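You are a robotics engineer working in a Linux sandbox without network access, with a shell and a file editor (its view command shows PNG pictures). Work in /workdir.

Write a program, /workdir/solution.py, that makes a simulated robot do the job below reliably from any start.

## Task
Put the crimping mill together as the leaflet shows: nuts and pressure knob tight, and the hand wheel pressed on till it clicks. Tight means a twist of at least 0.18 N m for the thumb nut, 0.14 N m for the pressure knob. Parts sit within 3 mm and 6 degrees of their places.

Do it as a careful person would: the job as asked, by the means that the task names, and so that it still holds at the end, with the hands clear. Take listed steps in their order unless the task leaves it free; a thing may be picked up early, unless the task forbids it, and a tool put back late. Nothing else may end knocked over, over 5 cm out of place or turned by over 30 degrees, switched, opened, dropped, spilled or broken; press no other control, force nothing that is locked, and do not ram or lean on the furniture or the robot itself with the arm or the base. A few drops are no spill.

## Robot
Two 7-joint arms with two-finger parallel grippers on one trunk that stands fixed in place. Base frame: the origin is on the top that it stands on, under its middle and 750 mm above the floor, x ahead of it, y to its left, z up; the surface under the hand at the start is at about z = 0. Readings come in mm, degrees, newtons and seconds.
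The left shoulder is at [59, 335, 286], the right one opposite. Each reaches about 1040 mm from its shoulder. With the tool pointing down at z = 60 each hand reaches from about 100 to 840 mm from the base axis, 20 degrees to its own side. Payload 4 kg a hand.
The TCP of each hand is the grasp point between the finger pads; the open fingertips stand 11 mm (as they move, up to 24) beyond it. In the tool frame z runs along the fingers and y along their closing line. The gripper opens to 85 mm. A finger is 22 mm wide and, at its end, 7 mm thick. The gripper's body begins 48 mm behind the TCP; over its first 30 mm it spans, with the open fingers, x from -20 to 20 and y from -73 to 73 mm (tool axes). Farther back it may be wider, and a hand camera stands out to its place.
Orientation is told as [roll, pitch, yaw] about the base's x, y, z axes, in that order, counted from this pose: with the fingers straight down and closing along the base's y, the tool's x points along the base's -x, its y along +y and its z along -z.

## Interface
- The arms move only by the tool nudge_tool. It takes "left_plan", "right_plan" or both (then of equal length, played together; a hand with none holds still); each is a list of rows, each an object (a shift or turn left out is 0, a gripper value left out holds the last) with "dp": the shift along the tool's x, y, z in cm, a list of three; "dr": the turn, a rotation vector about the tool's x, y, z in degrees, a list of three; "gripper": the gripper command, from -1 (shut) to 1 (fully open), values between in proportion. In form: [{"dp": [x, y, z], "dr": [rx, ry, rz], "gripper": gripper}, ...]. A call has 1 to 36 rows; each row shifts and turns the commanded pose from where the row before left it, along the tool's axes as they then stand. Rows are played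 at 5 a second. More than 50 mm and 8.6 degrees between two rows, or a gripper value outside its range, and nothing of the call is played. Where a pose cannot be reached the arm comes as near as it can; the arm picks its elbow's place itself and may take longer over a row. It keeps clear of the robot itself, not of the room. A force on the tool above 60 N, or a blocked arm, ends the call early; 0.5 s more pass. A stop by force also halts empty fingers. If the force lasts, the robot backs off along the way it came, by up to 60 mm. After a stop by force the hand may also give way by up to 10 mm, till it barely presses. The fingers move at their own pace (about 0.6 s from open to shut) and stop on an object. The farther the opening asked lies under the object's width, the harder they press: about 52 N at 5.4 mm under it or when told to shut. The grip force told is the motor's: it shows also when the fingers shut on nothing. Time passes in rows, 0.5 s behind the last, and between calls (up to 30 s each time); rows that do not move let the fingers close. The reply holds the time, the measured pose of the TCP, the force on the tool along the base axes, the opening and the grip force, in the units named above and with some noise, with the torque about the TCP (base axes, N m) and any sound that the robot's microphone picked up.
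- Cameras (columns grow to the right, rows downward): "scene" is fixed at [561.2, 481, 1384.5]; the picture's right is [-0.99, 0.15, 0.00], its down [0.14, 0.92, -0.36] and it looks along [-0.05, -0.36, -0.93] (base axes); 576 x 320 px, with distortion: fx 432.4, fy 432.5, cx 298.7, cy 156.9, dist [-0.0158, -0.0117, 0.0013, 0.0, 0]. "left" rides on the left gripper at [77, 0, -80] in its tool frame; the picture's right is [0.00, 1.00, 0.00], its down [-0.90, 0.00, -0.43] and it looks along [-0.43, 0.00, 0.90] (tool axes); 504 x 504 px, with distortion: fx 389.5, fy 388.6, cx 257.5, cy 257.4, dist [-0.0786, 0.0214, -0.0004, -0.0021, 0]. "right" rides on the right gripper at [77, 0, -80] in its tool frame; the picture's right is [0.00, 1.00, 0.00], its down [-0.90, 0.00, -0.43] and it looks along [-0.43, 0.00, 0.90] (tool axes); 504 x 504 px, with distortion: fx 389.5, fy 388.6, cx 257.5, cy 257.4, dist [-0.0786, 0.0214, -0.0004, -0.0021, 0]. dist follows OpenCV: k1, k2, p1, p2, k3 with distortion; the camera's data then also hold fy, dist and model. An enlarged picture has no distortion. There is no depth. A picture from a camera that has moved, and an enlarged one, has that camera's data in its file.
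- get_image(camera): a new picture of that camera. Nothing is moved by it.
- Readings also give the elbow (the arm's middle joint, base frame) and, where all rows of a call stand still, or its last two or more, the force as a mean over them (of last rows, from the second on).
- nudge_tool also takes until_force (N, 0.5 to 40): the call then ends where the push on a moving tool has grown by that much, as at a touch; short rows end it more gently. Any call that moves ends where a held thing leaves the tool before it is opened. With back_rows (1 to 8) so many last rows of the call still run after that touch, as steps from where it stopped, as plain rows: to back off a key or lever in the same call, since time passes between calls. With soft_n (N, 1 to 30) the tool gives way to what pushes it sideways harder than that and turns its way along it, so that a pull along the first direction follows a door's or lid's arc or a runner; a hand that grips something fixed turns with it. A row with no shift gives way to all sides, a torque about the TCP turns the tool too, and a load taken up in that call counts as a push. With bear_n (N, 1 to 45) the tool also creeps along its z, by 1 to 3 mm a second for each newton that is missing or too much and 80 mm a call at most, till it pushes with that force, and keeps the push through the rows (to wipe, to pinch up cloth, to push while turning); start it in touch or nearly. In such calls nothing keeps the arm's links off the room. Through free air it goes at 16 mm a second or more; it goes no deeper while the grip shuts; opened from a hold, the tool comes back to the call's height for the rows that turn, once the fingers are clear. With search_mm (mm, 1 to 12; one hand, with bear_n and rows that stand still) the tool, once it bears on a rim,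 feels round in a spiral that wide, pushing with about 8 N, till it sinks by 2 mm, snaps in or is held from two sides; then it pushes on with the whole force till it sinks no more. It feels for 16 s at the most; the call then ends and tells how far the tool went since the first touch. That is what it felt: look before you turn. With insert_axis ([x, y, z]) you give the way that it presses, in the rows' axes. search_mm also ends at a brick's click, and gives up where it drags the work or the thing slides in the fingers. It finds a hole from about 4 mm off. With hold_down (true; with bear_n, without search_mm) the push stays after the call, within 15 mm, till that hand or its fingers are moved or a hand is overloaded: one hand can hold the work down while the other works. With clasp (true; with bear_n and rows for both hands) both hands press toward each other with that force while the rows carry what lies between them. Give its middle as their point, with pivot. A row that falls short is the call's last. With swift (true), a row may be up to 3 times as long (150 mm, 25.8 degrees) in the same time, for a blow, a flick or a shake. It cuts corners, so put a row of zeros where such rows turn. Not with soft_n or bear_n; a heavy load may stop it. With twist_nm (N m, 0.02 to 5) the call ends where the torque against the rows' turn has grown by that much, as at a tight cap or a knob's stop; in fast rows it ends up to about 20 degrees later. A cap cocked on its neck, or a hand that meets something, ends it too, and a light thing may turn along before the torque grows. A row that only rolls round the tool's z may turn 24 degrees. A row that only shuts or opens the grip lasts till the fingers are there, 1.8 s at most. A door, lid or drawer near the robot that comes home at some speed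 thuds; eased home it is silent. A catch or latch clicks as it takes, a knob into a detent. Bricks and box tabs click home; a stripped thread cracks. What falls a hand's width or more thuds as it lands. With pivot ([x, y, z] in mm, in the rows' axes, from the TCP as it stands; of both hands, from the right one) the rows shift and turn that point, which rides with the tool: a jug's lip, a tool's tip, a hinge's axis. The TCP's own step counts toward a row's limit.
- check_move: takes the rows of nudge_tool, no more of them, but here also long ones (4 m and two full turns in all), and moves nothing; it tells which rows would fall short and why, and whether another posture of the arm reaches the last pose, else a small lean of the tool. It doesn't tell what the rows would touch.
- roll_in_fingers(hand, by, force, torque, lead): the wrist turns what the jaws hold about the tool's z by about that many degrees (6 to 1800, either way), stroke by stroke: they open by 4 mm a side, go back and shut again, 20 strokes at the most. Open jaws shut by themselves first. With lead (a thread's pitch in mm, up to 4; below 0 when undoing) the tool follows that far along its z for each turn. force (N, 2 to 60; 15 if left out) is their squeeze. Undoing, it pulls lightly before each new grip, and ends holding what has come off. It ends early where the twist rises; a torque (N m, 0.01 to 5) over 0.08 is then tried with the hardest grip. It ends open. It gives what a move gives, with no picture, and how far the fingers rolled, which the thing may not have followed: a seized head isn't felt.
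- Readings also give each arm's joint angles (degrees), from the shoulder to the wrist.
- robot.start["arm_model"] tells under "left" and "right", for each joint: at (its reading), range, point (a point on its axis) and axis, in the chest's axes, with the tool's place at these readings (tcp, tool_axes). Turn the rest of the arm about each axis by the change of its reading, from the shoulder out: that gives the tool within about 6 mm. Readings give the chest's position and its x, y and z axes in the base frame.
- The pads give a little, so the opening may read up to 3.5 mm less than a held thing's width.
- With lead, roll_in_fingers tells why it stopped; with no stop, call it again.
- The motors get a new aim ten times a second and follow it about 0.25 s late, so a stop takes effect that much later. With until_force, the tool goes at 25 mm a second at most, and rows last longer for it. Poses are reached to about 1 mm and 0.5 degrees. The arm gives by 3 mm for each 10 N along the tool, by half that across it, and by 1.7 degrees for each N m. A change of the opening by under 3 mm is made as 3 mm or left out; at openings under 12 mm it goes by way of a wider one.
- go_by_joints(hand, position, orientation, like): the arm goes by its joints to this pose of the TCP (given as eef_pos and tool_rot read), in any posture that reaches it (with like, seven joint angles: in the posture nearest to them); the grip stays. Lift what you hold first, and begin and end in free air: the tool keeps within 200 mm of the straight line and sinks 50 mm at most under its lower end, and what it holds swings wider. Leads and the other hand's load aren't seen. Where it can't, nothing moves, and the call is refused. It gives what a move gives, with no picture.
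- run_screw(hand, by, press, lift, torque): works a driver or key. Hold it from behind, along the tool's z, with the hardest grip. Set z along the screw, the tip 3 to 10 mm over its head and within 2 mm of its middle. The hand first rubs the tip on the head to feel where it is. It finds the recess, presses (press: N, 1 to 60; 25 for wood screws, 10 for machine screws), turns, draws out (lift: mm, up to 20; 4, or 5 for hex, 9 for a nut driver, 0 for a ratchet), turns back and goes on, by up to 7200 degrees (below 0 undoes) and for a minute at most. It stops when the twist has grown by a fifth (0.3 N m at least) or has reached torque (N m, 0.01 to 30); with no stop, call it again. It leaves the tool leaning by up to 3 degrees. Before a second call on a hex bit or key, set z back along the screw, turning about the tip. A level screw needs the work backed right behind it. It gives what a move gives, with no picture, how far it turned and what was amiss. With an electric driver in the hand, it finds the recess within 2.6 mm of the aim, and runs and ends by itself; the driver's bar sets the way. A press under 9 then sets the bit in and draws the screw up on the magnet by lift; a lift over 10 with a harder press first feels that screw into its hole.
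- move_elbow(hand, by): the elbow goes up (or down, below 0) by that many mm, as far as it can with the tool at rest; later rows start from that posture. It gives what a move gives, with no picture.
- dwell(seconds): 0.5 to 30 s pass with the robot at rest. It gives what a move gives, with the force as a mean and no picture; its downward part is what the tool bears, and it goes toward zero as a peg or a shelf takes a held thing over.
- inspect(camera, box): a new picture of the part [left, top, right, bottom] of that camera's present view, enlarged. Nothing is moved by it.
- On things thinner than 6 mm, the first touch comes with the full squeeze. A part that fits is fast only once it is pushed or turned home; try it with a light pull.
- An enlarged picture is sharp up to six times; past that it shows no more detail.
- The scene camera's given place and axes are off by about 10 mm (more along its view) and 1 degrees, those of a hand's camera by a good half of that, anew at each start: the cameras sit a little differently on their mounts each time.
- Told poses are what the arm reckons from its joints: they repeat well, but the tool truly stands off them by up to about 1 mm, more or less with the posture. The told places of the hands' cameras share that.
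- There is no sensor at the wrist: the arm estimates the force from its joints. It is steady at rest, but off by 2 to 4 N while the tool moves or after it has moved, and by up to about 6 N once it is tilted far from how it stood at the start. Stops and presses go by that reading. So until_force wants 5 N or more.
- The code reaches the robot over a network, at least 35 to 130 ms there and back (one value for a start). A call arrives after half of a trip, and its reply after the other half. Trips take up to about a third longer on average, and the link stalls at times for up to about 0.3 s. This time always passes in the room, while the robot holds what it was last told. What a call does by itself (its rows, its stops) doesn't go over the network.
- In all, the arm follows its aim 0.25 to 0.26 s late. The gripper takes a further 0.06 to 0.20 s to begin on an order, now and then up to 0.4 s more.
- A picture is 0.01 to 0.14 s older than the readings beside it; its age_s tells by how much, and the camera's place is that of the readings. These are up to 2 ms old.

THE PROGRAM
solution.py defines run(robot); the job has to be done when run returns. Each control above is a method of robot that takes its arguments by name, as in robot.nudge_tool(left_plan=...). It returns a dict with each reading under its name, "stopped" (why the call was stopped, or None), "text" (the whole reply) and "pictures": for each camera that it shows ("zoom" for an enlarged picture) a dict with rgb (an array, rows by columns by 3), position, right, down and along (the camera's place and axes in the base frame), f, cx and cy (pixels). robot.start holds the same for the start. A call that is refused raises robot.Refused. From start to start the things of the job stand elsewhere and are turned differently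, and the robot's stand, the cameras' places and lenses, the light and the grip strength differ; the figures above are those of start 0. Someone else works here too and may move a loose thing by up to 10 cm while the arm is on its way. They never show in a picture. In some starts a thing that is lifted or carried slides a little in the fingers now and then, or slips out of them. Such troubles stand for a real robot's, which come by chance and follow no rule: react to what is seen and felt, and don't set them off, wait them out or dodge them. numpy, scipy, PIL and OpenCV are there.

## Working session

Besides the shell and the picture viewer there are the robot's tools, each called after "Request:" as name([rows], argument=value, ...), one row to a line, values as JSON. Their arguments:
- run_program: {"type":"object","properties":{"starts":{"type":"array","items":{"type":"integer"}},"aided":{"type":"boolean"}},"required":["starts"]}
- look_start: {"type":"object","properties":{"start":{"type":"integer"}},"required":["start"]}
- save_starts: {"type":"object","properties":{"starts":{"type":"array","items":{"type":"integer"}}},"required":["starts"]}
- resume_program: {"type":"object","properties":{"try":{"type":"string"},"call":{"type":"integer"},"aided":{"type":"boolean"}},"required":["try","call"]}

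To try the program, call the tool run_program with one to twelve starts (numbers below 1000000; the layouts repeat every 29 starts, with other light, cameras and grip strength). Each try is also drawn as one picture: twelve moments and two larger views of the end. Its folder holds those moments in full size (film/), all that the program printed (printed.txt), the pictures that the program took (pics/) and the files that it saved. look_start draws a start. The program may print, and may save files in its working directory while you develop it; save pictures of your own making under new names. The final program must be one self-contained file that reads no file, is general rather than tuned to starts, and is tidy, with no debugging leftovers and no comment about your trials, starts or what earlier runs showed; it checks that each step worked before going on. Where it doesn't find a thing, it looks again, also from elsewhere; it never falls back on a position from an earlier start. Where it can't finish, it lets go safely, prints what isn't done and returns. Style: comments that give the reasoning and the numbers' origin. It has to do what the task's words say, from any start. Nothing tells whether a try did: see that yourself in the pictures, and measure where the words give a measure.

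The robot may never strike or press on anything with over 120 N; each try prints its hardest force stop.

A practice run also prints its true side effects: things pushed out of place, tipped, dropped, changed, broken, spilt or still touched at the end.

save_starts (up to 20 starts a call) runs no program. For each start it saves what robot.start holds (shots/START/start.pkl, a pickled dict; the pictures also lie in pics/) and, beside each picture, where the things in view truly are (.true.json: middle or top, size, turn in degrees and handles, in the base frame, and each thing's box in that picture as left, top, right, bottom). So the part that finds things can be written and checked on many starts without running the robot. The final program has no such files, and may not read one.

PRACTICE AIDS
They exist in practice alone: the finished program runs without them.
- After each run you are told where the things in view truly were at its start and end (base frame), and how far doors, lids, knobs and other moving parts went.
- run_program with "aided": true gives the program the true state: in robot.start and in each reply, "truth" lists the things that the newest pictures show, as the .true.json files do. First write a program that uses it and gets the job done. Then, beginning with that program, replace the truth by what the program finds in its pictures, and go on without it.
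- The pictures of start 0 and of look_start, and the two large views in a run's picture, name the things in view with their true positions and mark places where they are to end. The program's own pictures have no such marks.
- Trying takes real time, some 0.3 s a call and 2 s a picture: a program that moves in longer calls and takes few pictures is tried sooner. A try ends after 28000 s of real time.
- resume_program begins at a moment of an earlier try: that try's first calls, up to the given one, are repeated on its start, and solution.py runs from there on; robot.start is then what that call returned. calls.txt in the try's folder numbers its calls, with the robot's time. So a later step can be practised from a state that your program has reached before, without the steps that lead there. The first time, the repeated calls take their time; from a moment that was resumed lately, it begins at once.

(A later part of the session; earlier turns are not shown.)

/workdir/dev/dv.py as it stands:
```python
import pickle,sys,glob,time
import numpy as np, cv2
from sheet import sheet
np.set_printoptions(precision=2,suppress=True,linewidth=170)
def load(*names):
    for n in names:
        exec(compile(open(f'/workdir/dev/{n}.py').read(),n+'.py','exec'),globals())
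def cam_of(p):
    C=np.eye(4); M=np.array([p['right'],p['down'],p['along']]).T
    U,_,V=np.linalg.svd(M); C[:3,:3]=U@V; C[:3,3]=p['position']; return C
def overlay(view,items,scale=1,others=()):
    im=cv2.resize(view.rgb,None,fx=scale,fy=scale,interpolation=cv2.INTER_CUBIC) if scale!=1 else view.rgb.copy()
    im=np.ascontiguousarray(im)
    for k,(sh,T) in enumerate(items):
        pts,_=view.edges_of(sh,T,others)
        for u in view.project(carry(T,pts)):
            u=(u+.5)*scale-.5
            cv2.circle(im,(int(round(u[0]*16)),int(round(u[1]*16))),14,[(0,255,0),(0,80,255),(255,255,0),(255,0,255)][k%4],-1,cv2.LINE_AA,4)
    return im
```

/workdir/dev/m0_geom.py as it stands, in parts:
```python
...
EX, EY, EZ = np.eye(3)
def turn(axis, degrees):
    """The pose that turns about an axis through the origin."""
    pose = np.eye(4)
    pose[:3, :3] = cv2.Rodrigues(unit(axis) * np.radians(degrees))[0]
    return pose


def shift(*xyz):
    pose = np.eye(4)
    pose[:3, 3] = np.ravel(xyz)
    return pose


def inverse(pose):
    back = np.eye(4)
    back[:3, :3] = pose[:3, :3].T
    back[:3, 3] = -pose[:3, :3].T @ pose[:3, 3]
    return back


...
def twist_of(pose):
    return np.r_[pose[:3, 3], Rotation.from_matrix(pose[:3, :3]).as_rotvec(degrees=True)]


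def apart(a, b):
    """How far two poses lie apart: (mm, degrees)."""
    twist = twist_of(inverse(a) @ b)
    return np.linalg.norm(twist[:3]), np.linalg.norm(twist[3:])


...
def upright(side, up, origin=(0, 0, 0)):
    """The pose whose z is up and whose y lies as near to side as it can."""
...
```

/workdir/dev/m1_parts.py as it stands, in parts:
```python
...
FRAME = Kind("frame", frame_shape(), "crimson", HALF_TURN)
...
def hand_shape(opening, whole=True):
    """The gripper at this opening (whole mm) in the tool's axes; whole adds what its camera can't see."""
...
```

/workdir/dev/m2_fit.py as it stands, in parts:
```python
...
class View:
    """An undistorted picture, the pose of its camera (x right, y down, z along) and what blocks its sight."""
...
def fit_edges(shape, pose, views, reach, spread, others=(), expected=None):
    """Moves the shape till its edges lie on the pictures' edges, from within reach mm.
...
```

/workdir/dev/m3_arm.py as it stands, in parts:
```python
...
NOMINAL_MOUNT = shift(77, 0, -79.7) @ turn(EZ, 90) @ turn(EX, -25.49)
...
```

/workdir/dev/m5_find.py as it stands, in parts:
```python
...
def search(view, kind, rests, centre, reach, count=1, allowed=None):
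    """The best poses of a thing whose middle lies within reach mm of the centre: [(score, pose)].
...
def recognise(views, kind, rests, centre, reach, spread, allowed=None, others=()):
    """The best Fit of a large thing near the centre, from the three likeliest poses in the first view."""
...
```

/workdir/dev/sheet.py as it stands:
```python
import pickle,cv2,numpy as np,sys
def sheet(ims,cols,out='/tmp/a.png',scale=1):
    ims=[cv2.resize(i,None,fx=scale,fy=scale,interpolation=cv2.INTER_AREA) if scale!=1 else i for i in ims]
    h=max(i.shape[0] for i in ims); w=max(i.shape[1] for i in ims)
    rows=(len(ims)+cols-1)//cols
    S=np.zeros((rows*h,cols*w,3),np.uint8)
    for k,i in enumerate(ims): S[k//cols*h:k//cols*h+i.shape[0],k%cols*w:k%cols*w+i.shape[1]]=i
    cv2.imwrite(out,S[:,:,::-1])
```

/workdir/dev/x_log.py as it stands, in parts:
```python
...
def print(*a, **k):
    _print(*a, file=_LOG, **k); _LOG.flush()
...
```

Request:
run_program(starts=[0,1,2,4,10,13,15,18,19,21,24,26], aided=true)

```text
start 0: the program ran to its end; ended at 126 s after 65 calls; force stops 0; side effects: none; picture: runs/026_start0/film.png
truly, at the start (base frame, mm): mill frame middle [434.0, -98.0, 55.0], turned 158.0 degrees; low bearing middle [667.0, -142.0, 11.0], turned -153.0 degrees; low bearing middle [603.0, -192.0, 11.0], turned 96.0 degrees; middle bearing middle [771.0, -179.0, 19.0], turned -14.0 degrees; middle bearing middle [604.0, -124.0, 19.0], turned -136.0 degrees; top bearing middle [687.0, -96.0, 14.0], turned 91.0 degrees; top bearing middle [712.0, -240.0, 14.0], turned -44.0 degrees; lower roller middle [615.0, -276.0, 25.0], turned -135.0 degrees; upper roller middle [576.0, -332.0, 25.0], turned -135.0 degrees; pressure bar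 middle [246.0, 107.0, 18.0], turned 133.0 degrees; feed table middle [304.0, 154.0, 25.0], turned 133.0 degrees; delivery table middle [354.0, 200.0, 25.0], turned 133.0 degrees; paper guide middle [880.0, -252.0, 10.0], turned -32.0 degrees; paper guide middle [763.0, -261.0, 15.0], turned -57.0 degrees; thumb nut middle [307.0, 266.0, 13.0], turned 157.0 degrees; thumb nut middle [179.0, 329.0, 8.0], turned -48.0 degrees
truly, at the end (base frame, mm): mill frame middle [434.0, -98.0, 55.0], turned 158.0 degrees; low bearing middle [667.0, -142.0, 11.0], turned -153.0 degrees; low bearing middle [603.0, -192.0, 11.0], turned 96.0 degrees; middle bearing middle [771.0, -179.0, 19.0], turned -14.0 degrees; middle bearing middle [604.0, -124.0, 19.0], turned -136.0 degrees; top bearing middle [687.0, -96.0, 14.0], turned 91.0 degrees; top bearing middle [712.0, -240.0, 14.0], turned -44.0 degrees; lower roller middle [615.0, -276.0, 25.0], turned -135.0 degrees; upper roller middle [576.0, -332.0, 25.0], turned -135.0 degrees; pressure bar middle [246.0, 107.0, 18.0], turned 133.0 degrees; top yoke middle [190.0, 56.0, 18.0], turned 133.0 degrees; feed table middle [304.0, 154.0, 25.0], turned 133.0 degrees; delivery table middle [354.0, 200.0, 25.0], turned 133.0 degrees; paper guide middle [880.0, -252.0, 10.0], turned -32.0 degrees; paper guide middle [763.0, -261.0, 15.0], turned -57.0 degrees; thumb nut middle [307.0, 266.0, 13.0], turned 157.0 degrees
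0.82 0.48

start 1: the program ran to its end; ended at 125 s after 65 calls; force stops 0; side effects: none; picture: runs/026_start1/film.png
truly, at the start (base frame, mm): mill frame middle [445.0, -24.0, 55.0], turned 99.0 degrees; low bearing middle [591.0, -267.0, 11.0], turned -167.0 degrees; low bearing middle [467.0, -309.0, 11.0], turned 78.0 degrees; middle bearing middle [537.0, -270.0, 19.0], turned -97.0 degrees; middle bearing middle [592.0, -316.0, 19.0], turned 13.0 degrees; top bearing middle [570.0, -417.0, 14.0], turned -52.0 degrees; top bearing middle [515.0, -401.0, 14.0], turned 102.0 degrees; lower roller middle [429.0, -352.0, 25.0], turned -173.0 degrees; upper roller middle [364.0, -371.0, 25.0], turned -173.0 degrees; pressure bar middle [454.0, 210.0, 18.0], turned 90.0 degrees; top yoke middle [379.0, 210.0, 18.0], turned 90.0 degrees; feed table middle [529.0, 205.0, 25.0], turned 90.0 degrees; delivery table middle [597.0, 205.0, 25.0], turned 90.0 degrees; paper guide middle [550.0, -351.0, 15.0], turned -24.0 degrees; paper guide middle [594.0, -480.0, 10.0], turned -83.0 degrees; thumb nut middle [506.0, 288.0, 13.0], turned 1.0 degrees
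truly, at the end (base frame, mm): mill frame middle [445.0, -24.0, 55.0], turned 99.0 degrees; low bearing middle [591.0, -267.0, 11.0], turned -167.0 degrees; low bearing middle [467.0, -309.0, 11.0], turned 78.0 degrees; middle bearing middle [537.0, -270.0, 19.0], turned -97.0 degrees; middle bearing middle [592.0, -316.0, 19.0], turned 13.0 degrees; top bearing middle [570.0, -417.0, 14.0], turned -52.0 degrees; top bearing middle [515.0, -401.0, 14.0], turned 102.0 degrees; lower roller middle [429.0, -352.0, 25.0], turned -173.0 degrees; upper roller middle [364.0, -371.0, 25.0], turned -173.0 degrees; pressure bar middle [454.0, 210.0, 18.0], turned 90.0 degrees; top yoke middle [379.0, 210.0, 18.0], turned 90.0 degrees; feed table middle [529.0, 205.0, 25.0], turned 90.0 degrees; delivery table middle [597.0, 205.0, 25.0], turned 90.0 degrees; paper guide middle [550.0, -351.0, 15.0], turned -24.0 degrees; paper guide middle [594.0, -480.0, 10.0], turned -83.0 degrees; thumb nut middle [506.0, 288.0, 13.0], turned 1.0 degrees
0.87 0.37

start 2: the program ran to its end; ended at 132 s after 67 calls; force stops 0; side effects: none; picture: runs/026_start2/film.png
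truly, at the start (base frame, mm): mill frame middle [477.0, -14.0, 55.0], turned 20.0 degrees; low bearing middle [676.0, -118.0, 11.0], turned 175.0 degrees; low bearing middle [746.0, -203.0, 11.0], turned -130.0 degrees; middle bearing middle [728.0, -164.0, 19.0], turned 126.0 degrees; middle bearing middle [672.0, -185.0, 19.0], turned 113.0 degrees; top bearing middle [766.0, -239.0, 14.0], turned 121.0 degrees; top bearing middle [710.0, -259.0, 14.0], turned 136.0 degrees; lower roller middle [611.0, -266.0, 25.0], turned -139.0 degrees; upper roller middle [568.0, -318.0, 25.0], turned -139.0 degrees; pressure bar middle [258.0, 122.0, 18.0], turned 137.0 degrees; top yoke middle [207.0, 67.0, 18.0], turned 137.0 degrees; feed table middle [313.0, 174.0, 25.0], turned 137.0 degrees; delivery table middle [359.0, 224.0, 25.0], turned 137.0 degrees; paper guide middle [722.0, -300.0, 15.0], turned 106.0 degrees; paper guide middle [794.0, -342.0, 4.0], turned -41.0 degrees; thumb nut middle [288.0, 327.0, 13.0], turned 17.0 degrees
truly, at the end (base frame, mm): mill frame middle [477.0, -14.0, 55.0], turned 20.0 degrees; low bearing middle [676.0, -118.0, 11.0], turned 175.0 degrees; low bearing middle [746.0, -203.0, 11.0], turned -130.0 degrees; middle bearing middle [728.0, -164.0, 19.0], turned 126.0 degrees; middle bearing middle [672.0, -185.0, 19.0], turned 113.0 degrees; top bearing middle [766.0, -239.0, 14.0], turned 121.0 degrees; top bearing middle [710.0, -259.0, 14.0], turned 136.0 degrees; lower roller middle [611.0, -266.0, 25.0], turned -139.0 degrees; upper roller middle [568.0, -318.0, 25.0], turned -139.0 degrees; pressure bar middle [258.0, 122.0, 18.0], turned 137.0 degrees; top yoke middle [207.0, 67.0, 18.0], turned 137.0 degrees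; feed table middle [313.0, 174.0, 25.0], turned 137.0 degrees; delivery table middle [359.0, 224.0, 25.0], turned 137.0 degrees; paper guide middle [722.0, -300.0, 15.0], turned 106.0 degrees; paper guide middle [794.0, -342.0, 4.0], turned -41.0 degrees; thumb nut middle [288.0, 327.0, 13.0], turned 17.0 degrees
0.86 0.45

start 4: the program ran to its end; ended at 59 s after 27 calls; force stops 0; side effects: none; picture: runs/026_start4/film.png
truly, at the start (base frame, mm): mill frame middle [434.0, -94.0, 55.0], turned 136.0 degrees; low bearing middle [619.0, -193.0, 11.0], turned 109.0 degrees; low bearing middle [734.0, -161.0, 11.0], turned -173.0 degrees; middle bearing middle [818.0, -159.0, 14.0], turned -44.0 degrees; middle bearing middle [663.0, -131.0, 19.0], turned 115.0 degrees; top bearing middle [774.0, -249.0, 14.0], turned -170.0 degrees; top bearing middle [857.0, -275.0, 9.0], turned 137.0 degrees; lower roller middle [615.0, -276.0, 25.0], turned -135.0 degrees; upper roller middle [576.0, -332.0, 25.0], turned -135.0 degrees; pressure bar middle [258.0, 109.0, 18.0], turned 131.0 degrees; top yoke middle [201.0, 60.0, 18.0], turned 131.0 degrees; feed table middle [318.0, 155.0, 25.0], turned 131.0 degrees; delivery table middle [369.0, 200.0, 25.0], turned 131.0 degrees; paper guide middle [760.0, -122.0, 10.0], turned -127.0 degrees; paper guide middle [668.0, -206.0, 15.0], turned 129.0 degrees; thumb nut middle [282.0, 339.0, 13.0], turned 23.0 degrees
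truly, at the end (base frame, mm): mill frame middle [434.0, -94.0, 55.0], turned 136.0 degrees; low bearing middle [619.0, -193.0, 11.0], turned 109.0 degrees; low bearing middle [734.0, -161.0, 11.0], turned -173.0 degrees; middle bearing middle [818.0, -159.0, 14.0], turned -44.0 degrees; middle bearing middle [663.0, -131.0, 19.0], turned 115.0 degrees; top bearing middle [774.0, -249.0, 14.0], turned -170.0 degrees; top bearing middle [857.0, -275.0, 9.0], turned 137.0 degrees; lower roller middle [615.0, -276.0, 25.0], turned -135.0 degrees; upper roller middle [576.0, -332.0, 25.0], turned -135.0 degrees; pressure bar middle [258.0, 109.0, 18.0], turned 131.0 degrees; top yoke middle [201.0, 60.0, 18.0], turned 131.0 degrees; feed table middle [318.0, 155.0, 25.0], turned 131.0 degrees; delivery table middle [369.0, 200.0, 25.0], turned 131.0 degrees; paper guide middle [760.0, -122.0, 10.0], turned -127.0 degrees; paper guide middle [668.0, -206.0, 15.0], turned 129.0 degrees; thumb nut middle [282.0, 339.0, 13.0], turned 23.0 degrees
 in travel
    raise Trouble(f"the {self.side} hand stays {distance:.0f} mm and {angle:.0f} degrees short of its goal")
<run_path>.Trouble: the right hand stays 38 mm and 12 degrees short of its goal

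start 10: the program ran to its end; ended at 140 s after 67 calls; force stops 0; side effects: none; picture: runs/026_start10/film.png
truly, at the start (base frame, mm): mill frame middle [499.0, 21.0, 55.0], turned -138.0 degrees; low bearing middle [601.0, -204.0, 11.0], turned 174.0 degrees; low bearing middle [563.0, -312.0, 11.0], turned -10.0 degrees; middle bearing middle [630.0, -312.0, 19.0], turned -133.0 degrees; middle bearing middle [671.0, -347.0, 19.0], turned 1.0 degrees; top bearing middle [694.0, -263.0, 15.0], turned 87.0 degrees; top bearing middle [548.0, -372.0, 14.0], turned 30.0 degrees; lower roller middle [491.0, -287.0, 25.0], turned 178.0 degrees; upper roller middle [423.0, -296.0, 25.0], turned 178.0 degrees; pressure bar middle [504.0, 260.0, 18.0], turned 90.0 degrees; top yoke middle [429.0, 260.0, 18.0], turned 90.0 degrees; feed table middle [673.0, 369.0, 23.0], turned 155.0 degrees; delivery table middle [606.0, 252.0, 25.0], turned -148.0 degrees; paper guide middle [554.0, -195.0, 15.0], turned -79.0 degrees; paper guide middle [655.0, -396.0, 15.0], turned -141.0 degrees; thumb nut middle [551.0, 453.0, 8.0], turned 111.0 degrees
truly, at the end (base frame, mm): mill frame middle [499.0, 21.0, 55.0], turned -138.0 degrees; low bearing middle [601.0, -204.0, 11.0], turned 174.0 degrees; low bearing middle [563.0, -312.0, 11.0], turned -10.0 degrees; middle bearing middle [630.0, -312.0, 19.0], turned -133.0 degrees; middle bearing middle [671.0, -347.0, 19.0], turned 1.0 degrees; top bearing middle [694.0, -263.0, 15.0], turned 87.0 degrees; top bearing middle [548.0, -372.0, 14.0], turned 30.0 degrees; lower roller middle [491.0, -287.0, 25.0], turned 178.0 degrees; upper roller middle [423.0, -296.0, 25.0], turned 178.0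 degrees; pressure bar middle [504.0, 260.0, 18.0], turned 90.0 degrees; top yoke middle [429.0, 260.0, 18.0], turned 90.0 degrees; feed table middle [673.0, 369.0, 23.0], turned 155.0 degrees; delivery table middle [606.0, 252.0, 25.0], turned -148.0 degrees; paper guide middle [554.0, -195.0, 15.0], turned -79.0 degrees; paper guide middle [655.0, -396.0, 15.0], turned -141.0 degrees; thumb nut middle [551.0, 453.0, 8.0], turned 111.0 degrees
0.87 0.30

start 13: the program ran to its end; ended at 131 s after 65 calls; force stops 0; side effects: none; picture: runs/026_start13/film.png
truly, at the start (base frame, mm): mill frame middle [530.0, -2.0, 55.0], turned 5.0 degrees; low bearing middle [593.0, -296.0, 11.0], turned -72.0 degrees; low bearing middle [589.0, -167.0, 11.0], turned 31.0 degrees; middle bearing middle [667.0, -240.0, 19.0], turned 69.0 degrees; middle bearing middle [680.0, -173.0, 19.0], turned -63.0 degrees; top bearing middle [668.0, -308.0, 14.0], turned 50.0 degrees; top bearing middle [629.0, -408.0, 15.0], turned -1.0 degrees; lower roller middle [502.0, -242.0, 25.0], turned 178.0 degrees; upper roller middle [435.0, -250.0, 25.0], turned 178.0 degrees; pressure bar middle [519.0, 264.0, 18.0], turned 90.0 degrees; top yoke middle [444.0, 264.0, 18.0], turned 90.0 degrees; feed table middle [594.0, 258.0, 25.0], turned 90.0 degrees; delivery table middle [662.0, 258.0, 25.0], turned 90.0 degrees; paper guide middle [625.0, -215.0, 15.0], turned -168.0 degrees; paper guide middle [383.0, -177.0, 4.0], turned 170.0 degrees; thumb nut middle [674.0, 344.0, 13.0], turned -129.0 degrees
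truly, at the end (base frame, mm): mill frame middle [530.0, -2.0, 55.0], turned 5.0 degrees; low bearing middle [593.0, -296.0, 11.0], turned -72.0 degrees; low bearing middle [589.0, -167.0, 11.0], turned 31.0 degrees; middle bearing middle [667.0, -240.0, 19.0], turned 69.0 degrees; middle bearing middle [680.0, -173.0, 19.0], turned -63.0 degrees; top bearing middle [668.0, -308.0, 14.0], turned 50.0 degrees; top bearing middle [629.0, -408.0, 15.0], turned -1.0 degrees; lower roller middle [502.0, -242.0, 25.0], turned 178.0 degrees; upper roller middle [435.0, -250.0, 25.0], turned 178.0 degrees; pressure bar middle [519.0, 264.0, 18.0], turned 90.0 degrees; top yoke middle [444.0, 264.0, 18.0], turned 90.0 degrees; feed table middle [594.0, 258.0, 25.0], turned 90.0 degrees; delivery table middle [662.0, 258.0, 25.0], turned 90.0 degrees; paper guide middle [625.0, -215.0, 15.0], turned -168.0 degrees; paper guide middle [383.0, -177.0, 4.0], turned 170.0 degrees; thumb nut middle [674.0, 344.0, 13.0], turned -129.0 degrees
0.83 0.31

start 15: the program ran to its end; ended at 140 s after 66 calls; force stops 0; side effects: none; picture: runs/026_start15/film.png
truly, at the start (base frame, mm): mill frame middle [494.0, 24.0, 55.0], turned -146.0 degrees; low bearing middle [358.0, -190.0, 11.0], turned 131.0 degrees; low bearing middle [295.0, -164.0, 11.0], turned -73.0 degrees; middle bearing middle [313.0, -241.0, 19.0], turned -71.0 degrees; middle bearing middle [198.0, -283.0, 19.0], turned 47.0 degrees; top bearing middle [250.0, -295.0, 14.0], turned 21.0 degrees; top bearing middle [164.0, -233.0, 14.0], turned 37.0 degrees; lower roller middle [178.0, -128.0, 25.0], turned 137.0 degrees; upper roller middle [122.0, -90.0, 25.0], turned 137.0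 degrees; pressure bar middle [582.0, 248.0, 18.0], turned 47.0 degrees; top yoke middle [527.0, 298.0, 18.0], turned 47.0 degrees; feed table middle [633.0, 193.0, 25.0], turned 47.0 degrees; delivery table middle [776.0, 219.0, 23.0], turned -53.0 degrees; paper guide middle [300.0, -336.0, 10.0], turned -32.0 degrees; paper guide middle [206.0, -229.0, 15.0], turned -129.0 degrees; thumb nut middle [770.0, 373.0, 8.0], turned 22.0 degrees
truly, at the end (base frame, mm): mill frame middle [494.0, 24.0, 55.0], turned -146.0 degrees; low bearing middle [358.0, -190.0, 11.0], turned 131.0 degrees; low bearing middle [295.0, -164.0, 11.0], turned -73.0 degrees; middle bearing middle [313.0, -241.0, 19.0], turned -71.0 degrees; middle bearing middle [198.0, -283.0, 19.0], turned 47.0 degrees; top bearing middle [250.0, -295.0, 14.0], turned 21.0 degrees; top bearing middle [164.0, -233.0, 14.0], turned 37.0 degrees; lower roller middle [178.0, -128.0, 25.0], turned 137.0 degrees; upper roller middle [122.0, -90.0, 25.0], turned 137.0 degrees; pressure bar middle [582.0, 248.0, 18.0], turned 47.0 degrees; top yoke middle [527.0, 298.0, 18.0], turned 47.0 degrees; feed table middle [633.0, 193.0, 25.0], turned 47.0 degrees; delivery table middle [776.0, 219.0, 23.0], turned -53.0 degrees; paper guide middle [300.0, -336.0, 10.0], turned -32.0 degrees; paper guide middle [206.0, -229.0, 15.0], turned -129.0 degrees; thumb nut middle [770.0, 373.0, 8.0], turned 22.0 degrees
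0.85 0.35

start 18: the program ran to its end; ended at 105 s after 44 calls; force stops 0; side effects: none; picture: runs/026_start18/film.png
truly, at the start (base frame, mm): mill frame middle [526.0, -159.0, 55.0], turned 139.0 degrees; low bearing middle [675.0, -444.0, 11.0], turned -128.0 degrees; low bearing middle [572.0, -393.0, 11.0], turned -67.0 degrees; middle bearing middle [619.0, -467.0, 19.0], turned -48.0 degrees; middle bearing middle [460.0, -281.0, 14.0], turned 173.0 degrees; top bearing middle [635.0, -512.0, 14.0], turned 73.0 degrees; top bearing middle [573.0, -528.0, 14.0], turned -19.0 degrees; lower roller middle [496.0, -422.0, 25.0], turned 168.0 degrees; upper roller middle [428.0, -419.0, 25.0], turned 168.0 degrees; pressure bar middle [498.0, 87.0, 18.0], turned 91.0 degrees; top yoke middle [423.0, 87.0, 18.0], turned 91.0 degrees; feed table middle [573.0, 83.0, 25.0], turned 91.0 degrees; delivery table middle [641.0, 84.0, 25.0], turned 91.0 degrees; paper guide middle [700.0, -551.0, 10.0], turned 99.0 degrees; paper guide middle [624.0, -361.0, 15.0], turned 141.0 degrees; thumb nut middle [647.0, 212.0, 13.0], turned -84.0 degrees
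truly, at the end (base frame, mm): mill frame middle [526.0, -159.0, 55.0], turned 139.0 degrees; low bearing middle [675.0, -444.0, 11.0], turned -128.0 degrees; low bearing middle [572.0, -393.0, 11.0], turned -67.0 degrees; middle bearing middle [619.0, -467.0, 19.0], turned -48.0 degrees; middle bearing middle [460.0, -281.0, 14.0], turned 173.0 degrees; top bearing middle [635.0, -512.0, 14.0], turned 73.0 degrees; top bearing middle [573.0, -528.0, 14.0], turned -19.0 degrees; lower roller middle [496.0, -422.0, 25.0], turned 168.0 degrees; upper roller middle [428.0, -419.0, 25.0], turned 168.0 degrees; pressure bar middle [498.0, 87.0, 18.0], turned 91.0 degrees; top yoke middle [423.0, 87.0, 18.0], turned 91.0 degrees; feed table middle [573.0, 83.0, 25.0], turned 91.0 degrees; delivery table middle [641.0, 84.0, 25.0], turned 91.0 degrees; paper guide middle [700.0, -551.0, 10.0], turned 99.0 degrees; paper guide middle [624.0, -361.0, 15.0], turned 141.0 degrees; thumb nut middle [647.0, 212.0, 13.0], turned -84.0 degrees
"solution.py", line 1266, in calibrate
    raise Trouble(f"the {hand.side} camera shows the frame in only {len(good)} pictures")
<run_path>.Trouble: the left camera shows the frame in only 1 pictures

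start 19: the program ran to its end; ended at 127 s after 67 calls; force stops 0; side effects: none; picture: runs/026_start19/film.png
truly, at the start (base frame, mm): mill frame middle [462.0, -63.0, 55.0], turned -87.0 degrees; low bearing middle [708.0, -107.0, 11.0], turned 53.0 degrees; low bearing middle [717.0, -242.0, 11.0], turned -23.0 degrees; middle bearing middle [536.0, -189.0, 9.0], turned 136.0 degrees; middle bearing middle [753.0, -272.0, 19.0], turned 176.0 degrees; top bearing middle [467.0, -284.0, 9.0], turned 77.0 degrees; top bearing middle [667.0, -131.0, 14.0], turned -42.0 degrees; lower roller middle [638.0, -286.0, 25.0], turned -134.0 degrees; upper roller middle [599.0, -341.0, 25.0], turned -134.0 degrees; pressure bar middle [263.0, 110.0, 18.0], turned 139.0 degrees; top yoke middle [214.0, 54.0, 18.0], turned 139.0 degrees; feed table middle [316.0, 163.0, 25.0], turned 139.0 degrees; delivery table middle [361.0, 215.0, 25.0], turned 139.0 degrees; paper guide middle [759.0, -190.0, 15.0], turned 154.0 degrees; paper guide middle [819.0, -246.0, 15.0], turned 56.0 degrees; thumb nut middle [201.0, 206.0, 13.0], turned 49.0 degrees
truly, at the end (base frame, mm): mill frame middle [462.0, -63.0, 55.0], turned -87.0 degrees; low bearing middle [708.0, -107.0, 11.0], turned 53.0 degrees; low bearing middle [717.0, -242.0, 11.0], turned -23.0 degrees; middle bearing middle [536.0, -189.0, 9.0], turned 136.0 degrees; middle bearing middle [753.0, -272.0, 19.0], turned 176.0 degrees; top bearing middle [467.0, -284.0, 9.0], turned 77.0 degrees; top bearing middle [667.0, -131.0, 14.0], turned -42.0 degrees; lower roller middle [638.0, -286.0, 25.0], turned -134.0 degrees; upper roller middle [599.0, -341.0, 25.0], turned -134.0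 degrees; pressure bar middle [263.0, 110.0, 18.0], turned 139.0 degrees; top yoke middle [214.0, 54.0, 18.0], turned 139.0 degrees; feed table middle [316.0, 163.0, 25.0], turned 139.0 degrees; delivery table middle [361.0, 215.0, 25.0], turned 139.0 degrees; paper guide middle [759.0, -190.0, 15.0], turned 154.0 degrees; paper guide middle [819.0, -246.0, 15.0], turned 56.0 degrees; thumb nut middle [201.0, 206.0, 13.0], turned 49.0 degrees
0.70 0.32

start 21: the program ran to its end; ended at 135 s after 67 calls; force stops 0; side effects: none; picture: runs/026_start21/film.png
truly, at the start (base frame, mm): mill frame middle [460.0, -86.0, 55.0], turned -18.0 degrees; low bearing middle [766.0, -201.0, 11.0], turned 27.0 degrees; low bearing middle [661.0, -177.0, 11.0], turned -85.0 degrees; middle bearing middle [813.0, -348.0, 14.0], turned -129.0 degrees; middle bearing middle [700.0, -220.0, 19.0], turned -118.0 degrees; top bearing middle [740.0, -307.0, 14.0], turned 68.0 degrees; top bearing middle [681.0, -40.0, 9.0], turned -120.0 degrees; lower roller middle [626.0, -287.0, 25.0], turned -131.0 degrees; upper roller middle [590.0, -345.0, 25.0], turned -131.0 degrees; pressure bar middle [228.0, 138.0, 18.0], turned 136.0 degrees; top yoke middle [176.0, 84.0, 18.0], turned 136.0 degrees; feed table middle [284.0, 188.0, 25.0], turned 136.0 degrees; delivery table middle [332.0, 237.0, 25.0], turned 136.0 degrees; paper guide middle [789.0, -246.0, 15.0], turned 166.0 degrees; paper guide middle [704.0, -75.0, 12.0], turned -27.0 degrees; thumb nut middle [217.0, 312.0, 13.0], turned 24.0 degrees
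truly, at the end (base frame, mm): mill frame middle [460.0, -86.0, 55.0], turned -18.0 degrees; low bearing middle [766.0, -201.0, 11.0], turned 27.0 degrees; low bearing middle [661.0, -177.0, 11.0], turned -85.0 degrees; middle bearing middle [813.0, -348.0, 14.0], turned -129.0 degrees; middle bearing middle [700.0, -220.0, 19.0], turned -118.0 degrees; top bearing middle [740.0, -307.0, 14.0], turned 68.0 degrees; top bearing middle [681.0, -40.0, 9.0], turned -120.0 degrees; lower roller middle [626.0, -287.0, 25.0], turned -131.0 degrees; upper roller middle [590.0, -345.0, 25.0], turned -131.0 degrees; pressure bar middle [228.0, 138.0, 18.0], turned 136.0 degrees; top yoke middle [176.0, 84.0, 18.0], turned 136.0 degrees; feed table middle [284.0, 188.0, 25.0], turned 136.0 degrees; delivery table middle [332.0, 237.0, 25.0], turned 136.0 degrees; paper guide middle [789.0, -246.0, 15.0], turned 166.0 degrees; paper guide middle [704.0, -75.0, 12.0], turned -27.0 degrees; thumb nut middle [217.0, 312.0, 13.0], turned 24.0 degrees
0.84 0.43

start 24: the program ran to its end; ended at 130 s after 66 calls; force stops 0; side effects: none; picture: runs/026_start24/film.png
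truly, at the start (base frame, mm): mill frame middle [436.0, 57.0, 55.0], turned -175.0 degrees; low bearing middle [336.0, -178.0, 11.0], turned 12.0 degrees; low bearing middle [311.0, -118.0, 11.0], turned 56.0 degrees; middle bearing middle [214.0, -240.0, 19.0], turned 125.0 degrees; middle bearing middle [273.0, -165.0, 19.0], turned 56.0 degrees; top bearing middle [322.0, -264.0, 14.0], turned 8.0 degrees; top bearing middle [388.0, -211.0, 16.0], turned -128.0 degrees; lower roller middle [211.0, -116.0, 25.0], turned 141.0 degrees; upper roller middle [152.0, -82.0, 25.0], turned 141.0 degrees; pressure bar middle [617.0, 239.0, 18.0], turned 42.0 degrees; top yoke middle [567.0, 295.0, 18.0], turned 42.0 degrees; feed table middle [758.0, 378.0, 20.0], turned 133.0 degrees; delivery table middle [709.0, 130.0, 25.0], turned 42.0 degrees; paper guide middle [376.0, -129.0, 15.0], turned 108.0 degrees; paper guide middle [162.0, -309.0, 4.0], turned -145.0 degrees; thumb nut middle [830.0, 231.0, 13.0], turned 63.0 degrees
truly, at the end (base frame, mm): mill frame middle [436.0, 57.0, 55.0], turned -175.0 degrees; low bearing middle [336.0, -178.0, 11.0], turned 12.0 degrees; low bearing middle [311.0, -118.0, 11.0], turned 56.0 degrees; middle bearing middle [214.0, -240.0, 19.0], turned 125.0 degrees; middle bearing middle [273.0, -165.0, 19.0], turned 56.0 degrees; top bearing middle [322.0, -264.0, 14.0], turned 8.0 degrees; top bearing middle [388.0, -211.0, 16.0], turned -128.0 degrees; lower roller middle [211.0, -116.0, 25.0], turned 141.0 degrees; upper roller middle [152.0, -82.0, 25.0], turned 141.0 degrees; pressure bar middle [617.0, 239.0, 18.0], turned 42.0 degrees; top yoke middle [567.0, 295.0, 18.0], turned 42.0 degrees; feed table middle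 [758.0, 378.0, 20.0], turned 133.0 degrees; delivery table middle [709.0, 130.0, 25.0], turned 42.0 degrees; paper guide middle [376.0, -129.0, 15.0], turned 108.0 degrees; paper guide middle [162.0, -309.0, 4.0], turned -145.0 degrees; thumb nut middle [830.0, 231.0, 13.0], turned 63.0 degrees
0.86 0.34

start 26: the program ran to its end; ended at 126 s after 65 calls; force stops 0; side effects: none; picture: runs/026_start26/film.png
truly, at the start (base frame, mm): mill frame middle [437.0, -33.0, 55.0], turned 46.0 degrees; low bearing middle [673.0, -254.0, 11.0], turned -167.0 degrees; low bearing middle [627.0, -237.0, 11.0], turned -130.0 degrees; middle bearing middle [627.0, -163.0, 19.0], turned -74.0 degrees; middle bearing middle [505.0, -215.0, 14.0], turned 134.0 degrees; top bearing middle [782.0, -220.0, 14.0], turned 120.0 degrees; top bearing middle [686.0, -162.0, 14.0], turned 41.0 degrees; lower roller middle [626.0, -310.0, 25.0], turned -129.0 degrees; upper roller middle [592.0, -369.0, 25.0], turned -129.0 degrees; pressure bar middle [238.0, 96.0, 18.0], turned 133.0 degrees; feed table middle [297.0, 143.0, 25.0], turned 133.0 degrees; delivery table middle [347.0, 189.0, 25.0], turned 133.0 degrees; paper guide middle [682.0, -76.0, 4.0], turned 73.0 degrees; paper guide middle [796.0, -334.0, 10.0], turned -39.0 degrees; thumb nut middle [22.0, 175.0, 8.0], turned 38.0 degrees; thumb nut middle [285.0, 262.0, 13.0], turned 169.0 degrees
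truly, at the end (base frame, mm): mill frame middle [437.0, -33.0, 55.0], turned 46.0 degrees; low bearing middle [673.0, -254.0, 11.0], turned -167.0 degrees; low bearing middle [627.0, -237.0, 11.0], turned -130.0 degrees; middle bearing middle [627.0, -163.0, 19.0], turned -74.0 degrees; middle bearing middle [505.0, -215.0, 14.0], turned 134.0 degrees; top bearing middle [782.0, -220.0, 14.0], turned 120.0 degrees; top bearing middle [686.0, -162.0, 14.0], turned 41.0 degrees; lower roller middle [626.0, -310.0, 25.0], turned -129.0 degrees; upper roller middle [592.0, -369.0, 25.0], turned -129.0 degrees; pressure bar middle [238.0, 96.0, 18.0], turned 133.0 degrees; top yoke middle [183.0, 45.0, 18.0], turned 133.0 degrees; feed table middle [297.0, 143.0, 25.0], turned 133.0 degrees; delivery table middle [347.0, 189.0, 25.0], turned 133.0 degrees; paper guide middle [682.0, -76.0, 4.0], turned 73.0 degrees; paper guide middle [796.0, -334.0, 10.0], turned -39.0 degrees; thumb nut middle [22.0, 175.0, 8.0], turned 38.0 degrees
0.86 0.33
```

```bash
cd /workdir/runs; grep -h calib 026_start{0,1,18,24}/log.txt | cut -c1-200 | awk 'NR%3==0'; echo; tail -22 026_start4/log.txt | head -9 | cut -c1-330; echo; grep -A12 "calib right" 026_start18/log.txt | tail -13 | cut -c1-200; cd ../dev; cat > t.py <<'E'
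from dv import *
ims=[cv2.imread(f)[:,:,::-1] for f in sorted(glob.glob('../runs/026_start18/pics/*zoom.png'))[-6:]]
sheet(ims,6,scale=0.5)
E
python3 t.py
```

```text
calib right [0.78 0.85 0.8  0.79] [ 2.85 -1.67  0.77 -0.27  0.52 -0.03 -0.    0.    0.   -0.06  0.01  0.  ] 0.32665513098909965
calib right [0.79 0.84 0.81 0.86 0.4  0.83] [ 3.13 -1.7   0.65 -0.27  0.52  0.03 -0.    0.03  0.05 -0.04 -0.02 -0.02] 0.3397774155566604
calib left [0.89 0.85 0.87 0.81 0.81 0.81] [-10.28  -1.82   4.45  -0.54   0.66  -0.24  -0.    -0.    -0.    -0.08  -0.04   0.  ] 0.531181733612385
calib right [0.76 0.89 0.86 0.84] [-3.75 -2.    7.58  0.11 -0.02  0.39  0.    0.    0.   -0.06 -0.11 -0.  ] 0.46560348054244083
calib right [0.8  0.9  0.82 0.54 0.88 0.8 ] [-3.44 -1.8   6.9   0.11 -0.05  0.48  0.04 -0.05  0.21 -0.04 -0.11  0.  ] 0.4687361325101788
calib left [0.74 0.73 0.81 0.78 0.75 0.84] [-4.63  4.45 -7.03  0.4   0.38 -0.23 -0.    0.   -0.   -0.02 -0.15  0.  ] 0.5224775624255776
calib right [0.79 0.79 0.79 0.76] [ 5.65  2.51  5.34  0.24  0.12  0.06  0.   -0.    0.   -0.02  0.07 -0.  ] 0.44643445730947445
calib right [0.81 0.75 0.8  0.79 0.72 0.77] [ 5.84  2.62  5.04  0.23  0.1   0.08 -0.01  0.01  0.   -0.04  0.05  0.  ] 0.4672654224647054
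calib left [0.81 0.83 0.81 0.82] [ 4.81 -5.24 -9.17  0.04  0.04  0.31  7.   -1.8   9.31 -0.11  0.08 -0.29] 0.46769166287324576
calib left [0.79 0.87 0.46 0.77 0.86 0.86] [ 4.8  -5.72 -8.79  0.    0.05  0.35  0.26 -0.15 -0.46 -0.13  0.07 -0.11] 0.5374833923643332
calib right [0.82 0.88 0.89 0.81 0.81 0.84] [-7.59 -1.18  3.09 -0.21 -0.08 -0.49  0.42  0.85 -0.31 -0.12  0.07 -0.01] 0.463670160014467

calib right [0.84 0.86 0.8  0.79] [ 1.58 -1.18  6.79  0.1  -0.03 -0.82 -3.06  0.49 -6.51 -0.06  0.05  0.67] 0.9847690218671827
calib right [0.84 0.85 0.79 0.79] [ 1.59 -1.17  6.79  0.1  -0.04 -0.82 -0.01 -0.    0.   -0.06  0.05 -0.  ] 0.9737548353122188
calib right [0.84 0.85 0.79 0.79] [ 1.59 -1.18  6.79  0.1  -0.04 -0.82  0.   -0.   -0.   -0.07  0.05 -0.  ] 0.972258982649743
   #18 t=48.3 real=4.1 nudge_ r n=15  p=[285.0, -277.1, 471.0] r=[-0.2, 14.9, 179.9] F=[0.4, -0.6, 0.2] M=[0.08, -0.03, -0.12] w=85.2 g=0.0  
   #20 t=52.6 real=3.2 nudge_ r n=16  p=[429.6, -144.2, 223.5] r=[5.7, 29.6, -78.4] F=[1.0, 1.7, -1.0] M=[0.01, 0.28, 0.22] w=85.2 g=0.0  
   #22 t=54.6 real=1.6 nudge_ r n=9  p=[419.3, -50.4, 200.3] r=[-1.8, -2.7, -57.1] F=[1.5, 0.1, -1.2] M=[0.0, 0.08, -0.15] w=85.2 g=0.0  ['right hand out of reach, approached as far as the arm can: row 6 (row 6: joint 1 at its end (1 is at the shoulder); short by 9.0 mm and 3.0 degrees)']
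   #23 t=55.5 real=1.0 move_e r n=0 {'by': 300} p=[419.3, -50.4, 200.3] r=[-1.8, -2.6, -57.2] F=[1.5, 0.1, -1.1] M=[0.02, 0.07, -0.13] w=85.2 g=0.2  ['right hand out of reach, approached as far as the arm can: row 1']
   #24 t=56.4 real=0.6 nudge_ r n=3  p=[419.3, -50.5, 200.3] r=[-1.8, -2.6, -57.2] F=[1.5, 0.1, -1.2] M=[0.01, 0.07, -0.13] w=85.2 g=0.0  ['right hand out of reach, approached as far as the arm can: row 1 (row 1: joint 1 at its end (1 is at the shoulder); short by 24.0 mm and 8.0 degrees)']
   #25 t=57.3 real=0.7 move_e r n=0 {'by': 300} p=[419.3, -50.5, 200.3] r=[-1.8, -2.6, -57.2] F=[1.5, 0.1, -1.2] M=[0.0, 0.07, -0.13] w=85.2 g=0.0  ['right hand out of reach, approached as far as the arm can: row 1']

calib right [0.81 0.75 0.8  0.79 0.72 0.77] [ 5.84  2.62  5.04  0.23  0.1   0.08 -0.01  0.01  0.   -0.04  0.05  0.  ] 0.4672654224647054
   #32 t=81.6 real=4.6 nudge_ r n=17  p=[269.2, -579.7, 345.1] r=[0.0, -0.1, 130.2] F=[-0.6, 1.3, -1.1] M=[-0.2, -0.08, 0.01] w=85.1 g=0.0  
   #33 t=89.4 real=5.5 nudge_ l n=35  p=[486.4, -129.7, 224.5] r=[-14.0, 5.0, 19.4] F=[-1.2, -1.0, 1.3] M=[0.15, -0.12, 0.09] w=85.1 g=0.0  
   #35 t=93.7 real=3.1 nudge_ l n=17  p=[560.5, -97.7, 219.8] r=[24.1, 18.9, 144.1] F=[-0.8, -0.9, 1.4] M=[0.15, 0.02, -0.22] w=85.1 g=0.1  
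   #37 t=96.3 real=2.0 nudge_ l n=9  p=[567.3, -60.9, 198.6] r=[28.5, -9.9, -162.7] F=[0.0, -2.2, 2.0] M=[0.56, 0.01, -0.04] w=85.1 g=0.2  
   #39 t=99.0 real=1.9 nudge_ l n=9  p=[477.5, -160.8, 227.3] r=[-0.1, 30.3, -179.9] F=[-0.4, 0.3, -1.1] M=[-0.28, 0.0, 0.09] w=85.1 g=0.0  
   #41 t=101.9 real=2.1 nudge_ l n=10  p=[503.8, -122.8, 228.0] r=[12.9, 7.2, -119.0] F=[-1.7, -0.5, 1.0] M=[0.15, -0.09, 0.02] w=85.1 g=0.1  
   #43 t=104.3 real=1.7 nudge_ l n=8  p=[519.9, -74.4, 211.2] r=[-2.5, -14.5, -79.7] F=[0.2, -1.2, 0.9] M=[0.24, 0.03, -0.12] w=85.1 g=0.1  
Traceback (most recent call last):
  File "solution.py", line 1533, in run
    for hand in (hand, job.other(hand)): job.calibrate(hand, 280, 6)
                                         ~~~~~~~~~~~~~^^^^^^^^^^^^^^
  File "solution.py", line 1266, in calibrate
```

View /tmp/a.png

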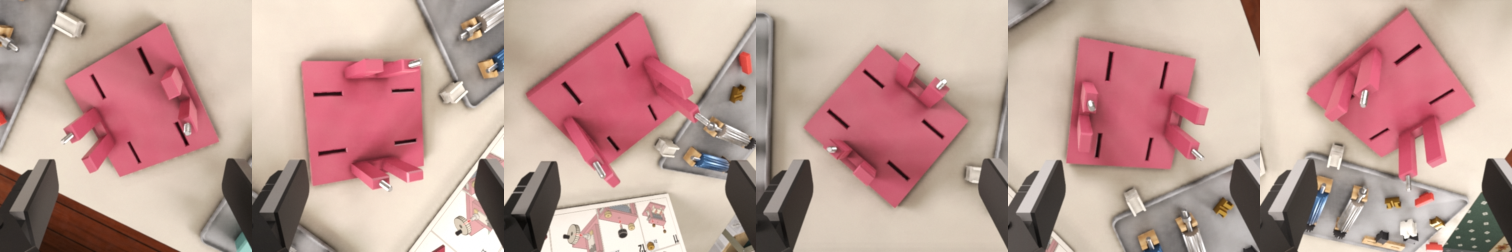

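```bash
cd /workdir/dev; cat > t.py <<'E'
from dv import *
import dv,json
dv.load('m0_geom','m1_parts','m2_fit','m3_arm','m4_plan','m5_find','m6_room')
from dv import *
S=pickle.load(open('../shots/4/start.pkl','rb'))
for s in ('left','right'):
    m=S['arm_model'][s]; print(s,{k:np.round(v,1).tolist() for k,v in m.items()})
def zv(f):
    j=json.load(open(f[:-4]+'.json')); rgb=np.ascontiguousarray(cv2.imread(f)[:,:,::-1])
    told=upright(j['down'],j['along'],j['position'])
    return View(rgb,j['f'],(j['cx'],j['cy']),told,[(hand_shape(85,False),told@inverse(NOMINAL_MOUNT))])
F=shift(526,-159,0)@turn(EZ,139)
for fn in sorted(glob.glob(f'../runs/026_start18/pics/*zoom.png'))[-6:]:
    w=zv(fn)
    for rests in ([np.eye(4)],[shift(0,0,z) for z in (-16,-8,0,8,16)]):
        h=recognise([w],FRAME,rests,F[:3,3],40,(10,10,10,2,2,3),lambda p:apart(p,F)[1]<25)
        print('%.2f'%h.support,twist_of(inverse(F)@h.pose),end=' | ')
    print()
E
python3 t.py; grep -n "joint" ../runs/026_start4/calls.txt | tail -3 | cut -c1-300; tail -5 ../runs/026_start4/calls.txt | cut -c1-400
```

```text
23 55.5 s move_elbow
24 56.4 s nudge_tool
25 57.3 s move_elbow
26 58.1 s nudge_tool
27 59.0 s move_elbowTraceback (most recent call last):
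  File "/workdir/dev/t.py", line 7, in <module>
    m=S['arm_model'][s]; print(s,{k:np.round(v,1).tolist() for k,v in m.items()})
                                    ~~~~~~~~^^^^^
    return _wrapfunc(a, 'round', decimals=decimals, out=out)
    return _wrapit(obj, method, *args, **kwds)
    result = getattr(arr, method)(*args, **kwds)
numpy._core._exceptions._UFuncOutputCastingError: Cannot cast ufunc 'multiply' output from dtype('float64') to dtype('bool') with casting rule 'same_kind'
```

```bash
cd /workdir/dev; sed -i "s/print(s,{k:np.round(v,1).tolist() for k,v in m.items()})/print(s,m)/" t.py; python3 t.py | cut -c1-1200
```

```text
left {'at': [1.57, 14.11, -26.88, 90.64, 6.52, 76.71, 150.72], 'range': [[-175.0, 175.0], [-126.0, 126.0], [-175.0, 175.0], [2.0, 145.0], [-175.0, 175.0], [-117.0, 117.0], [-175.0, 175.0]], 'point': [[60.0, 330.0, -128.3], [60.1, 335.4, 0.0], [111.6, 340.3, 204.1], [159.9, 333.3, 408.8], [334.0, 228.6, 361.9], [424.0, 178.1, 337.7], [424.1, 177.9, 170.3]], 'axis': [[0.0, 0.0, -1.0], [0.0274, 0.9996, 0.0], [0.2437, -0.0067, 0.9698], [0.4627, 0.8796, -0.1102], [0.8496, -0.4755, -0.2283], [0.4885, 0.8726, 0.0004], [0.0016, -0.0004, -1.0]], 'slides': [False, False, False, False, False, False, False], 'tcp': [424.4, 177.8, 28.2], 'tool_axes': [[-1.0, -0.0006, -0.0016], [-0.0006, 1.0, -0.0004], [0.0016, -0.0004, -1.0]]}
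right {'at': [132.74, -30.41, 82.39, 93.93, 30.16, 90.4, 128.12], 'range': [[-175.0, 175.0], [-126.0, 126.0], [-175.0, 175.0], [2.0, 145.0], [-175.0, 175.0], [-117.0, 117.0], [-175.0, 175.0]], 'point': [[60.0, -330.0, -128.3], [63.9, -326.4, 0.0], [140.9, -400.2, 181.5], [208.9, -475.0, 366.1], [334.9, -309.0, 370.9], [401.0, -226.2, 371.7], [401.1, -226.1, 204.3]], 'axis': [[0.0, 0.0, 1.0], [-0.7344, -0.6787, 0.0], [-0.3436, 0.3718, -0.8624], [-0.6774, 0.5379, 0.5018], [-0.6254, -0.7803, -0.0077], [-0.7803, 0.6254, -0.0007], [-0.001, -0.0002, 1.0]], 'slides': [False, False, False, False, False, False, False], 'tcp': [401.2, -226.0, 62.2], 'tool_axes': [[-0.9999, 0.0103, -0.001], [0.0103, 0.9999, 0.0002], [0.001, 0.0002, -1.0]]}
0.52 [ 6.47  2.21 -8.8   0.63  0.69  0.27] | 0.51 [ 6.63  2.26 -8.48  0.82  1.06  0.17] | 
0.75 [ -5.    11.1  -10.16  -0.21   0.01   0.26] | 0.75 [ -5.    11.1  -10.16  -0.21   0.01   0.26] | 
0.42 [-11.77  -2.62  -0.63  -0.15  -0.16   0.09] | 0.48 [-10.53   6.34 -11.86  -0.88   0.1   -0.12] | 
0.38 [-9.25  1.75 -7.84 -1.94  0.08  0.86] | 0.55 [-10.39  -0.45 -11.52   1.75  -0.11   0.46] | 
0.55 [ -8.56  -4.19 -10.63   0.8   -0.1   -0.49] | 0.81 [ -9.55  -3.66 -12.22   0.02  -0.14   0.29] | 
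0.56 [ -4.55  -4.55 -10.84  -0.28  -0.7   -0.33] | 0.40 [-1.79 -6.02 -8.46 -0.52  1.67  1.5 ] | 
```

```bash
cd /workdir/dev; cat >> dv.py <<'E'
import json
def zv(f):
    j=json.load(open(f[:-4]+'.json')); rgb=np.ascontiguousarray(cv2.imread(f)[:,:,::-1])
    told=upright(j['down'],j['along'],j['position'])
    return View(rgb,j['f'],(j['cx'],j['cy']),told,[(hand_shape(85,False),told@inverse(NOMINAL_MOUNT))])
def sv(S,k):
    d=S['views'][k]
    return View(cv2.imdecode(d['rgb'],1),d['f'],d['c'],d['camera'],[(hand_shape(85,False),d['told']@inverse(NOMINAL_MOUNT))] if k!='scene' else [])
load(*[f[:-3] for f in sorted(glob.glob('m[0-8]_*.py'))])
E
cat > t.py <<'E'
from dv import *
for n in range(29):
    S=pickle.load(open(f'../shots/{n}/start.pkl','rb'))
    for s in ('left','right'):
        j=S[s+'_joint angles']
        if j[1]<5 or j[5]<20 or abs(j[0])>90 or abs(j[2])>90 or abs(j[4])>90: print(n,s,j)
F=shift(526,-159,0)@turn(EZ,139); ims=[]
for fn in sorted(glob.glob(f'../runs/026_start18/pics/*zoom.png'))[-6:]:
    w=zv(fn)
    s,P=search(w,FRAME,[shift(0,0,z) for z in (-12,0,12)],F[:3,3],40,1,lambda p:apart(p,F)[1]<25)[0]
    print('%.2f'%s,twist_of(inverse(F)@P),end=' ')
    for r in (3,6,10):
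        h=fit_edges(FRAME.shape,P,[w],r,(10,10,10,2,2,3)); print('| %.2f'%h.support,twist_of(inverse(F)@h.pose)[:3],end=' ')
    print(); ims.append(overlay(w,[(FRAME.shape,P),(FRAME.shape,h.pose)]))
sheet(ims[:1]+ims[2:4],3)
E
python3 t.py
```

```text
4 right [132.7, -30.4, 82.4, 93.9, 30.2, 90.4, 128.1]
6 right [120.7, -29.4, 74.5, 97.7, 28.4, 90.7, 132.2]
9 right [-47.6, 47.6, -90.5, 92.3, 47.8, 88.8, 135.6]
15 right [46.9, 53.0, 98.8, 94.2, -52.4, 94.4, -128.1]
16 right [126.5, -30.3, 78.3, 96.9, 29.7, 89.9, 129.9]
22 right [121.4, -30.0, 75.0, 98.4, 28.9, 90.1, 131.4]
24 left [129.5, -35.6, 77.4, 101.4, 34.6, 87.9, 123.7]
0.63 [  8.98   1.54 -12.     0.     0.     1.4 ] | 0.29 [  8.9    1.53 -11.51] | 0.36 [  6.86   0.86 -12.72] | 0.51 [ 6.65  2.27 -8.47] 
0.63 [ -3.54  11.28 -12.     0.     0.     1.4 ] | 0.75 [ -4.99  11.13 -10.24] | 0.75 [ -5.    11.1  -10.16] | 0.75 [ -5.    11.1  -10.16] 
0.63 [-12.69   7.38 -12.     0.     0.     1.4 ] | 0.32 [-13.3    9.27 -12.66] | 0.76 [-10.21   7.38  -9.52] | 0.76 [-10.21   7.38  -9.51] 
0.64 [-8.15  7.28  0.    0.    0.    1.4 ] | 0.18 [-8.94  8.14 -2.72] | 0.32 [-9.23  2.84 -7.99] | 0.39 [-9.13  1.86 -7.45] 
0.62 [ -5.08 -10.68   0.     0.     0.    -2.2 ] | 0.27 [-5.94 -8.89 -3.87] | 0.41 [-7.01 -5.69 -7.84] | 0.59 [ -8.91  -4.   -11.25] 
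0.64 [ -8.98  -1.54 -12.     0.     0.     1.4 ] | 0.38 [ -6.65  -2.35 -10.38] | 0.76 [ -6.84  -2.36 -14.15] | 0.76 [ -6.84  -2.36 -14.15] 
```

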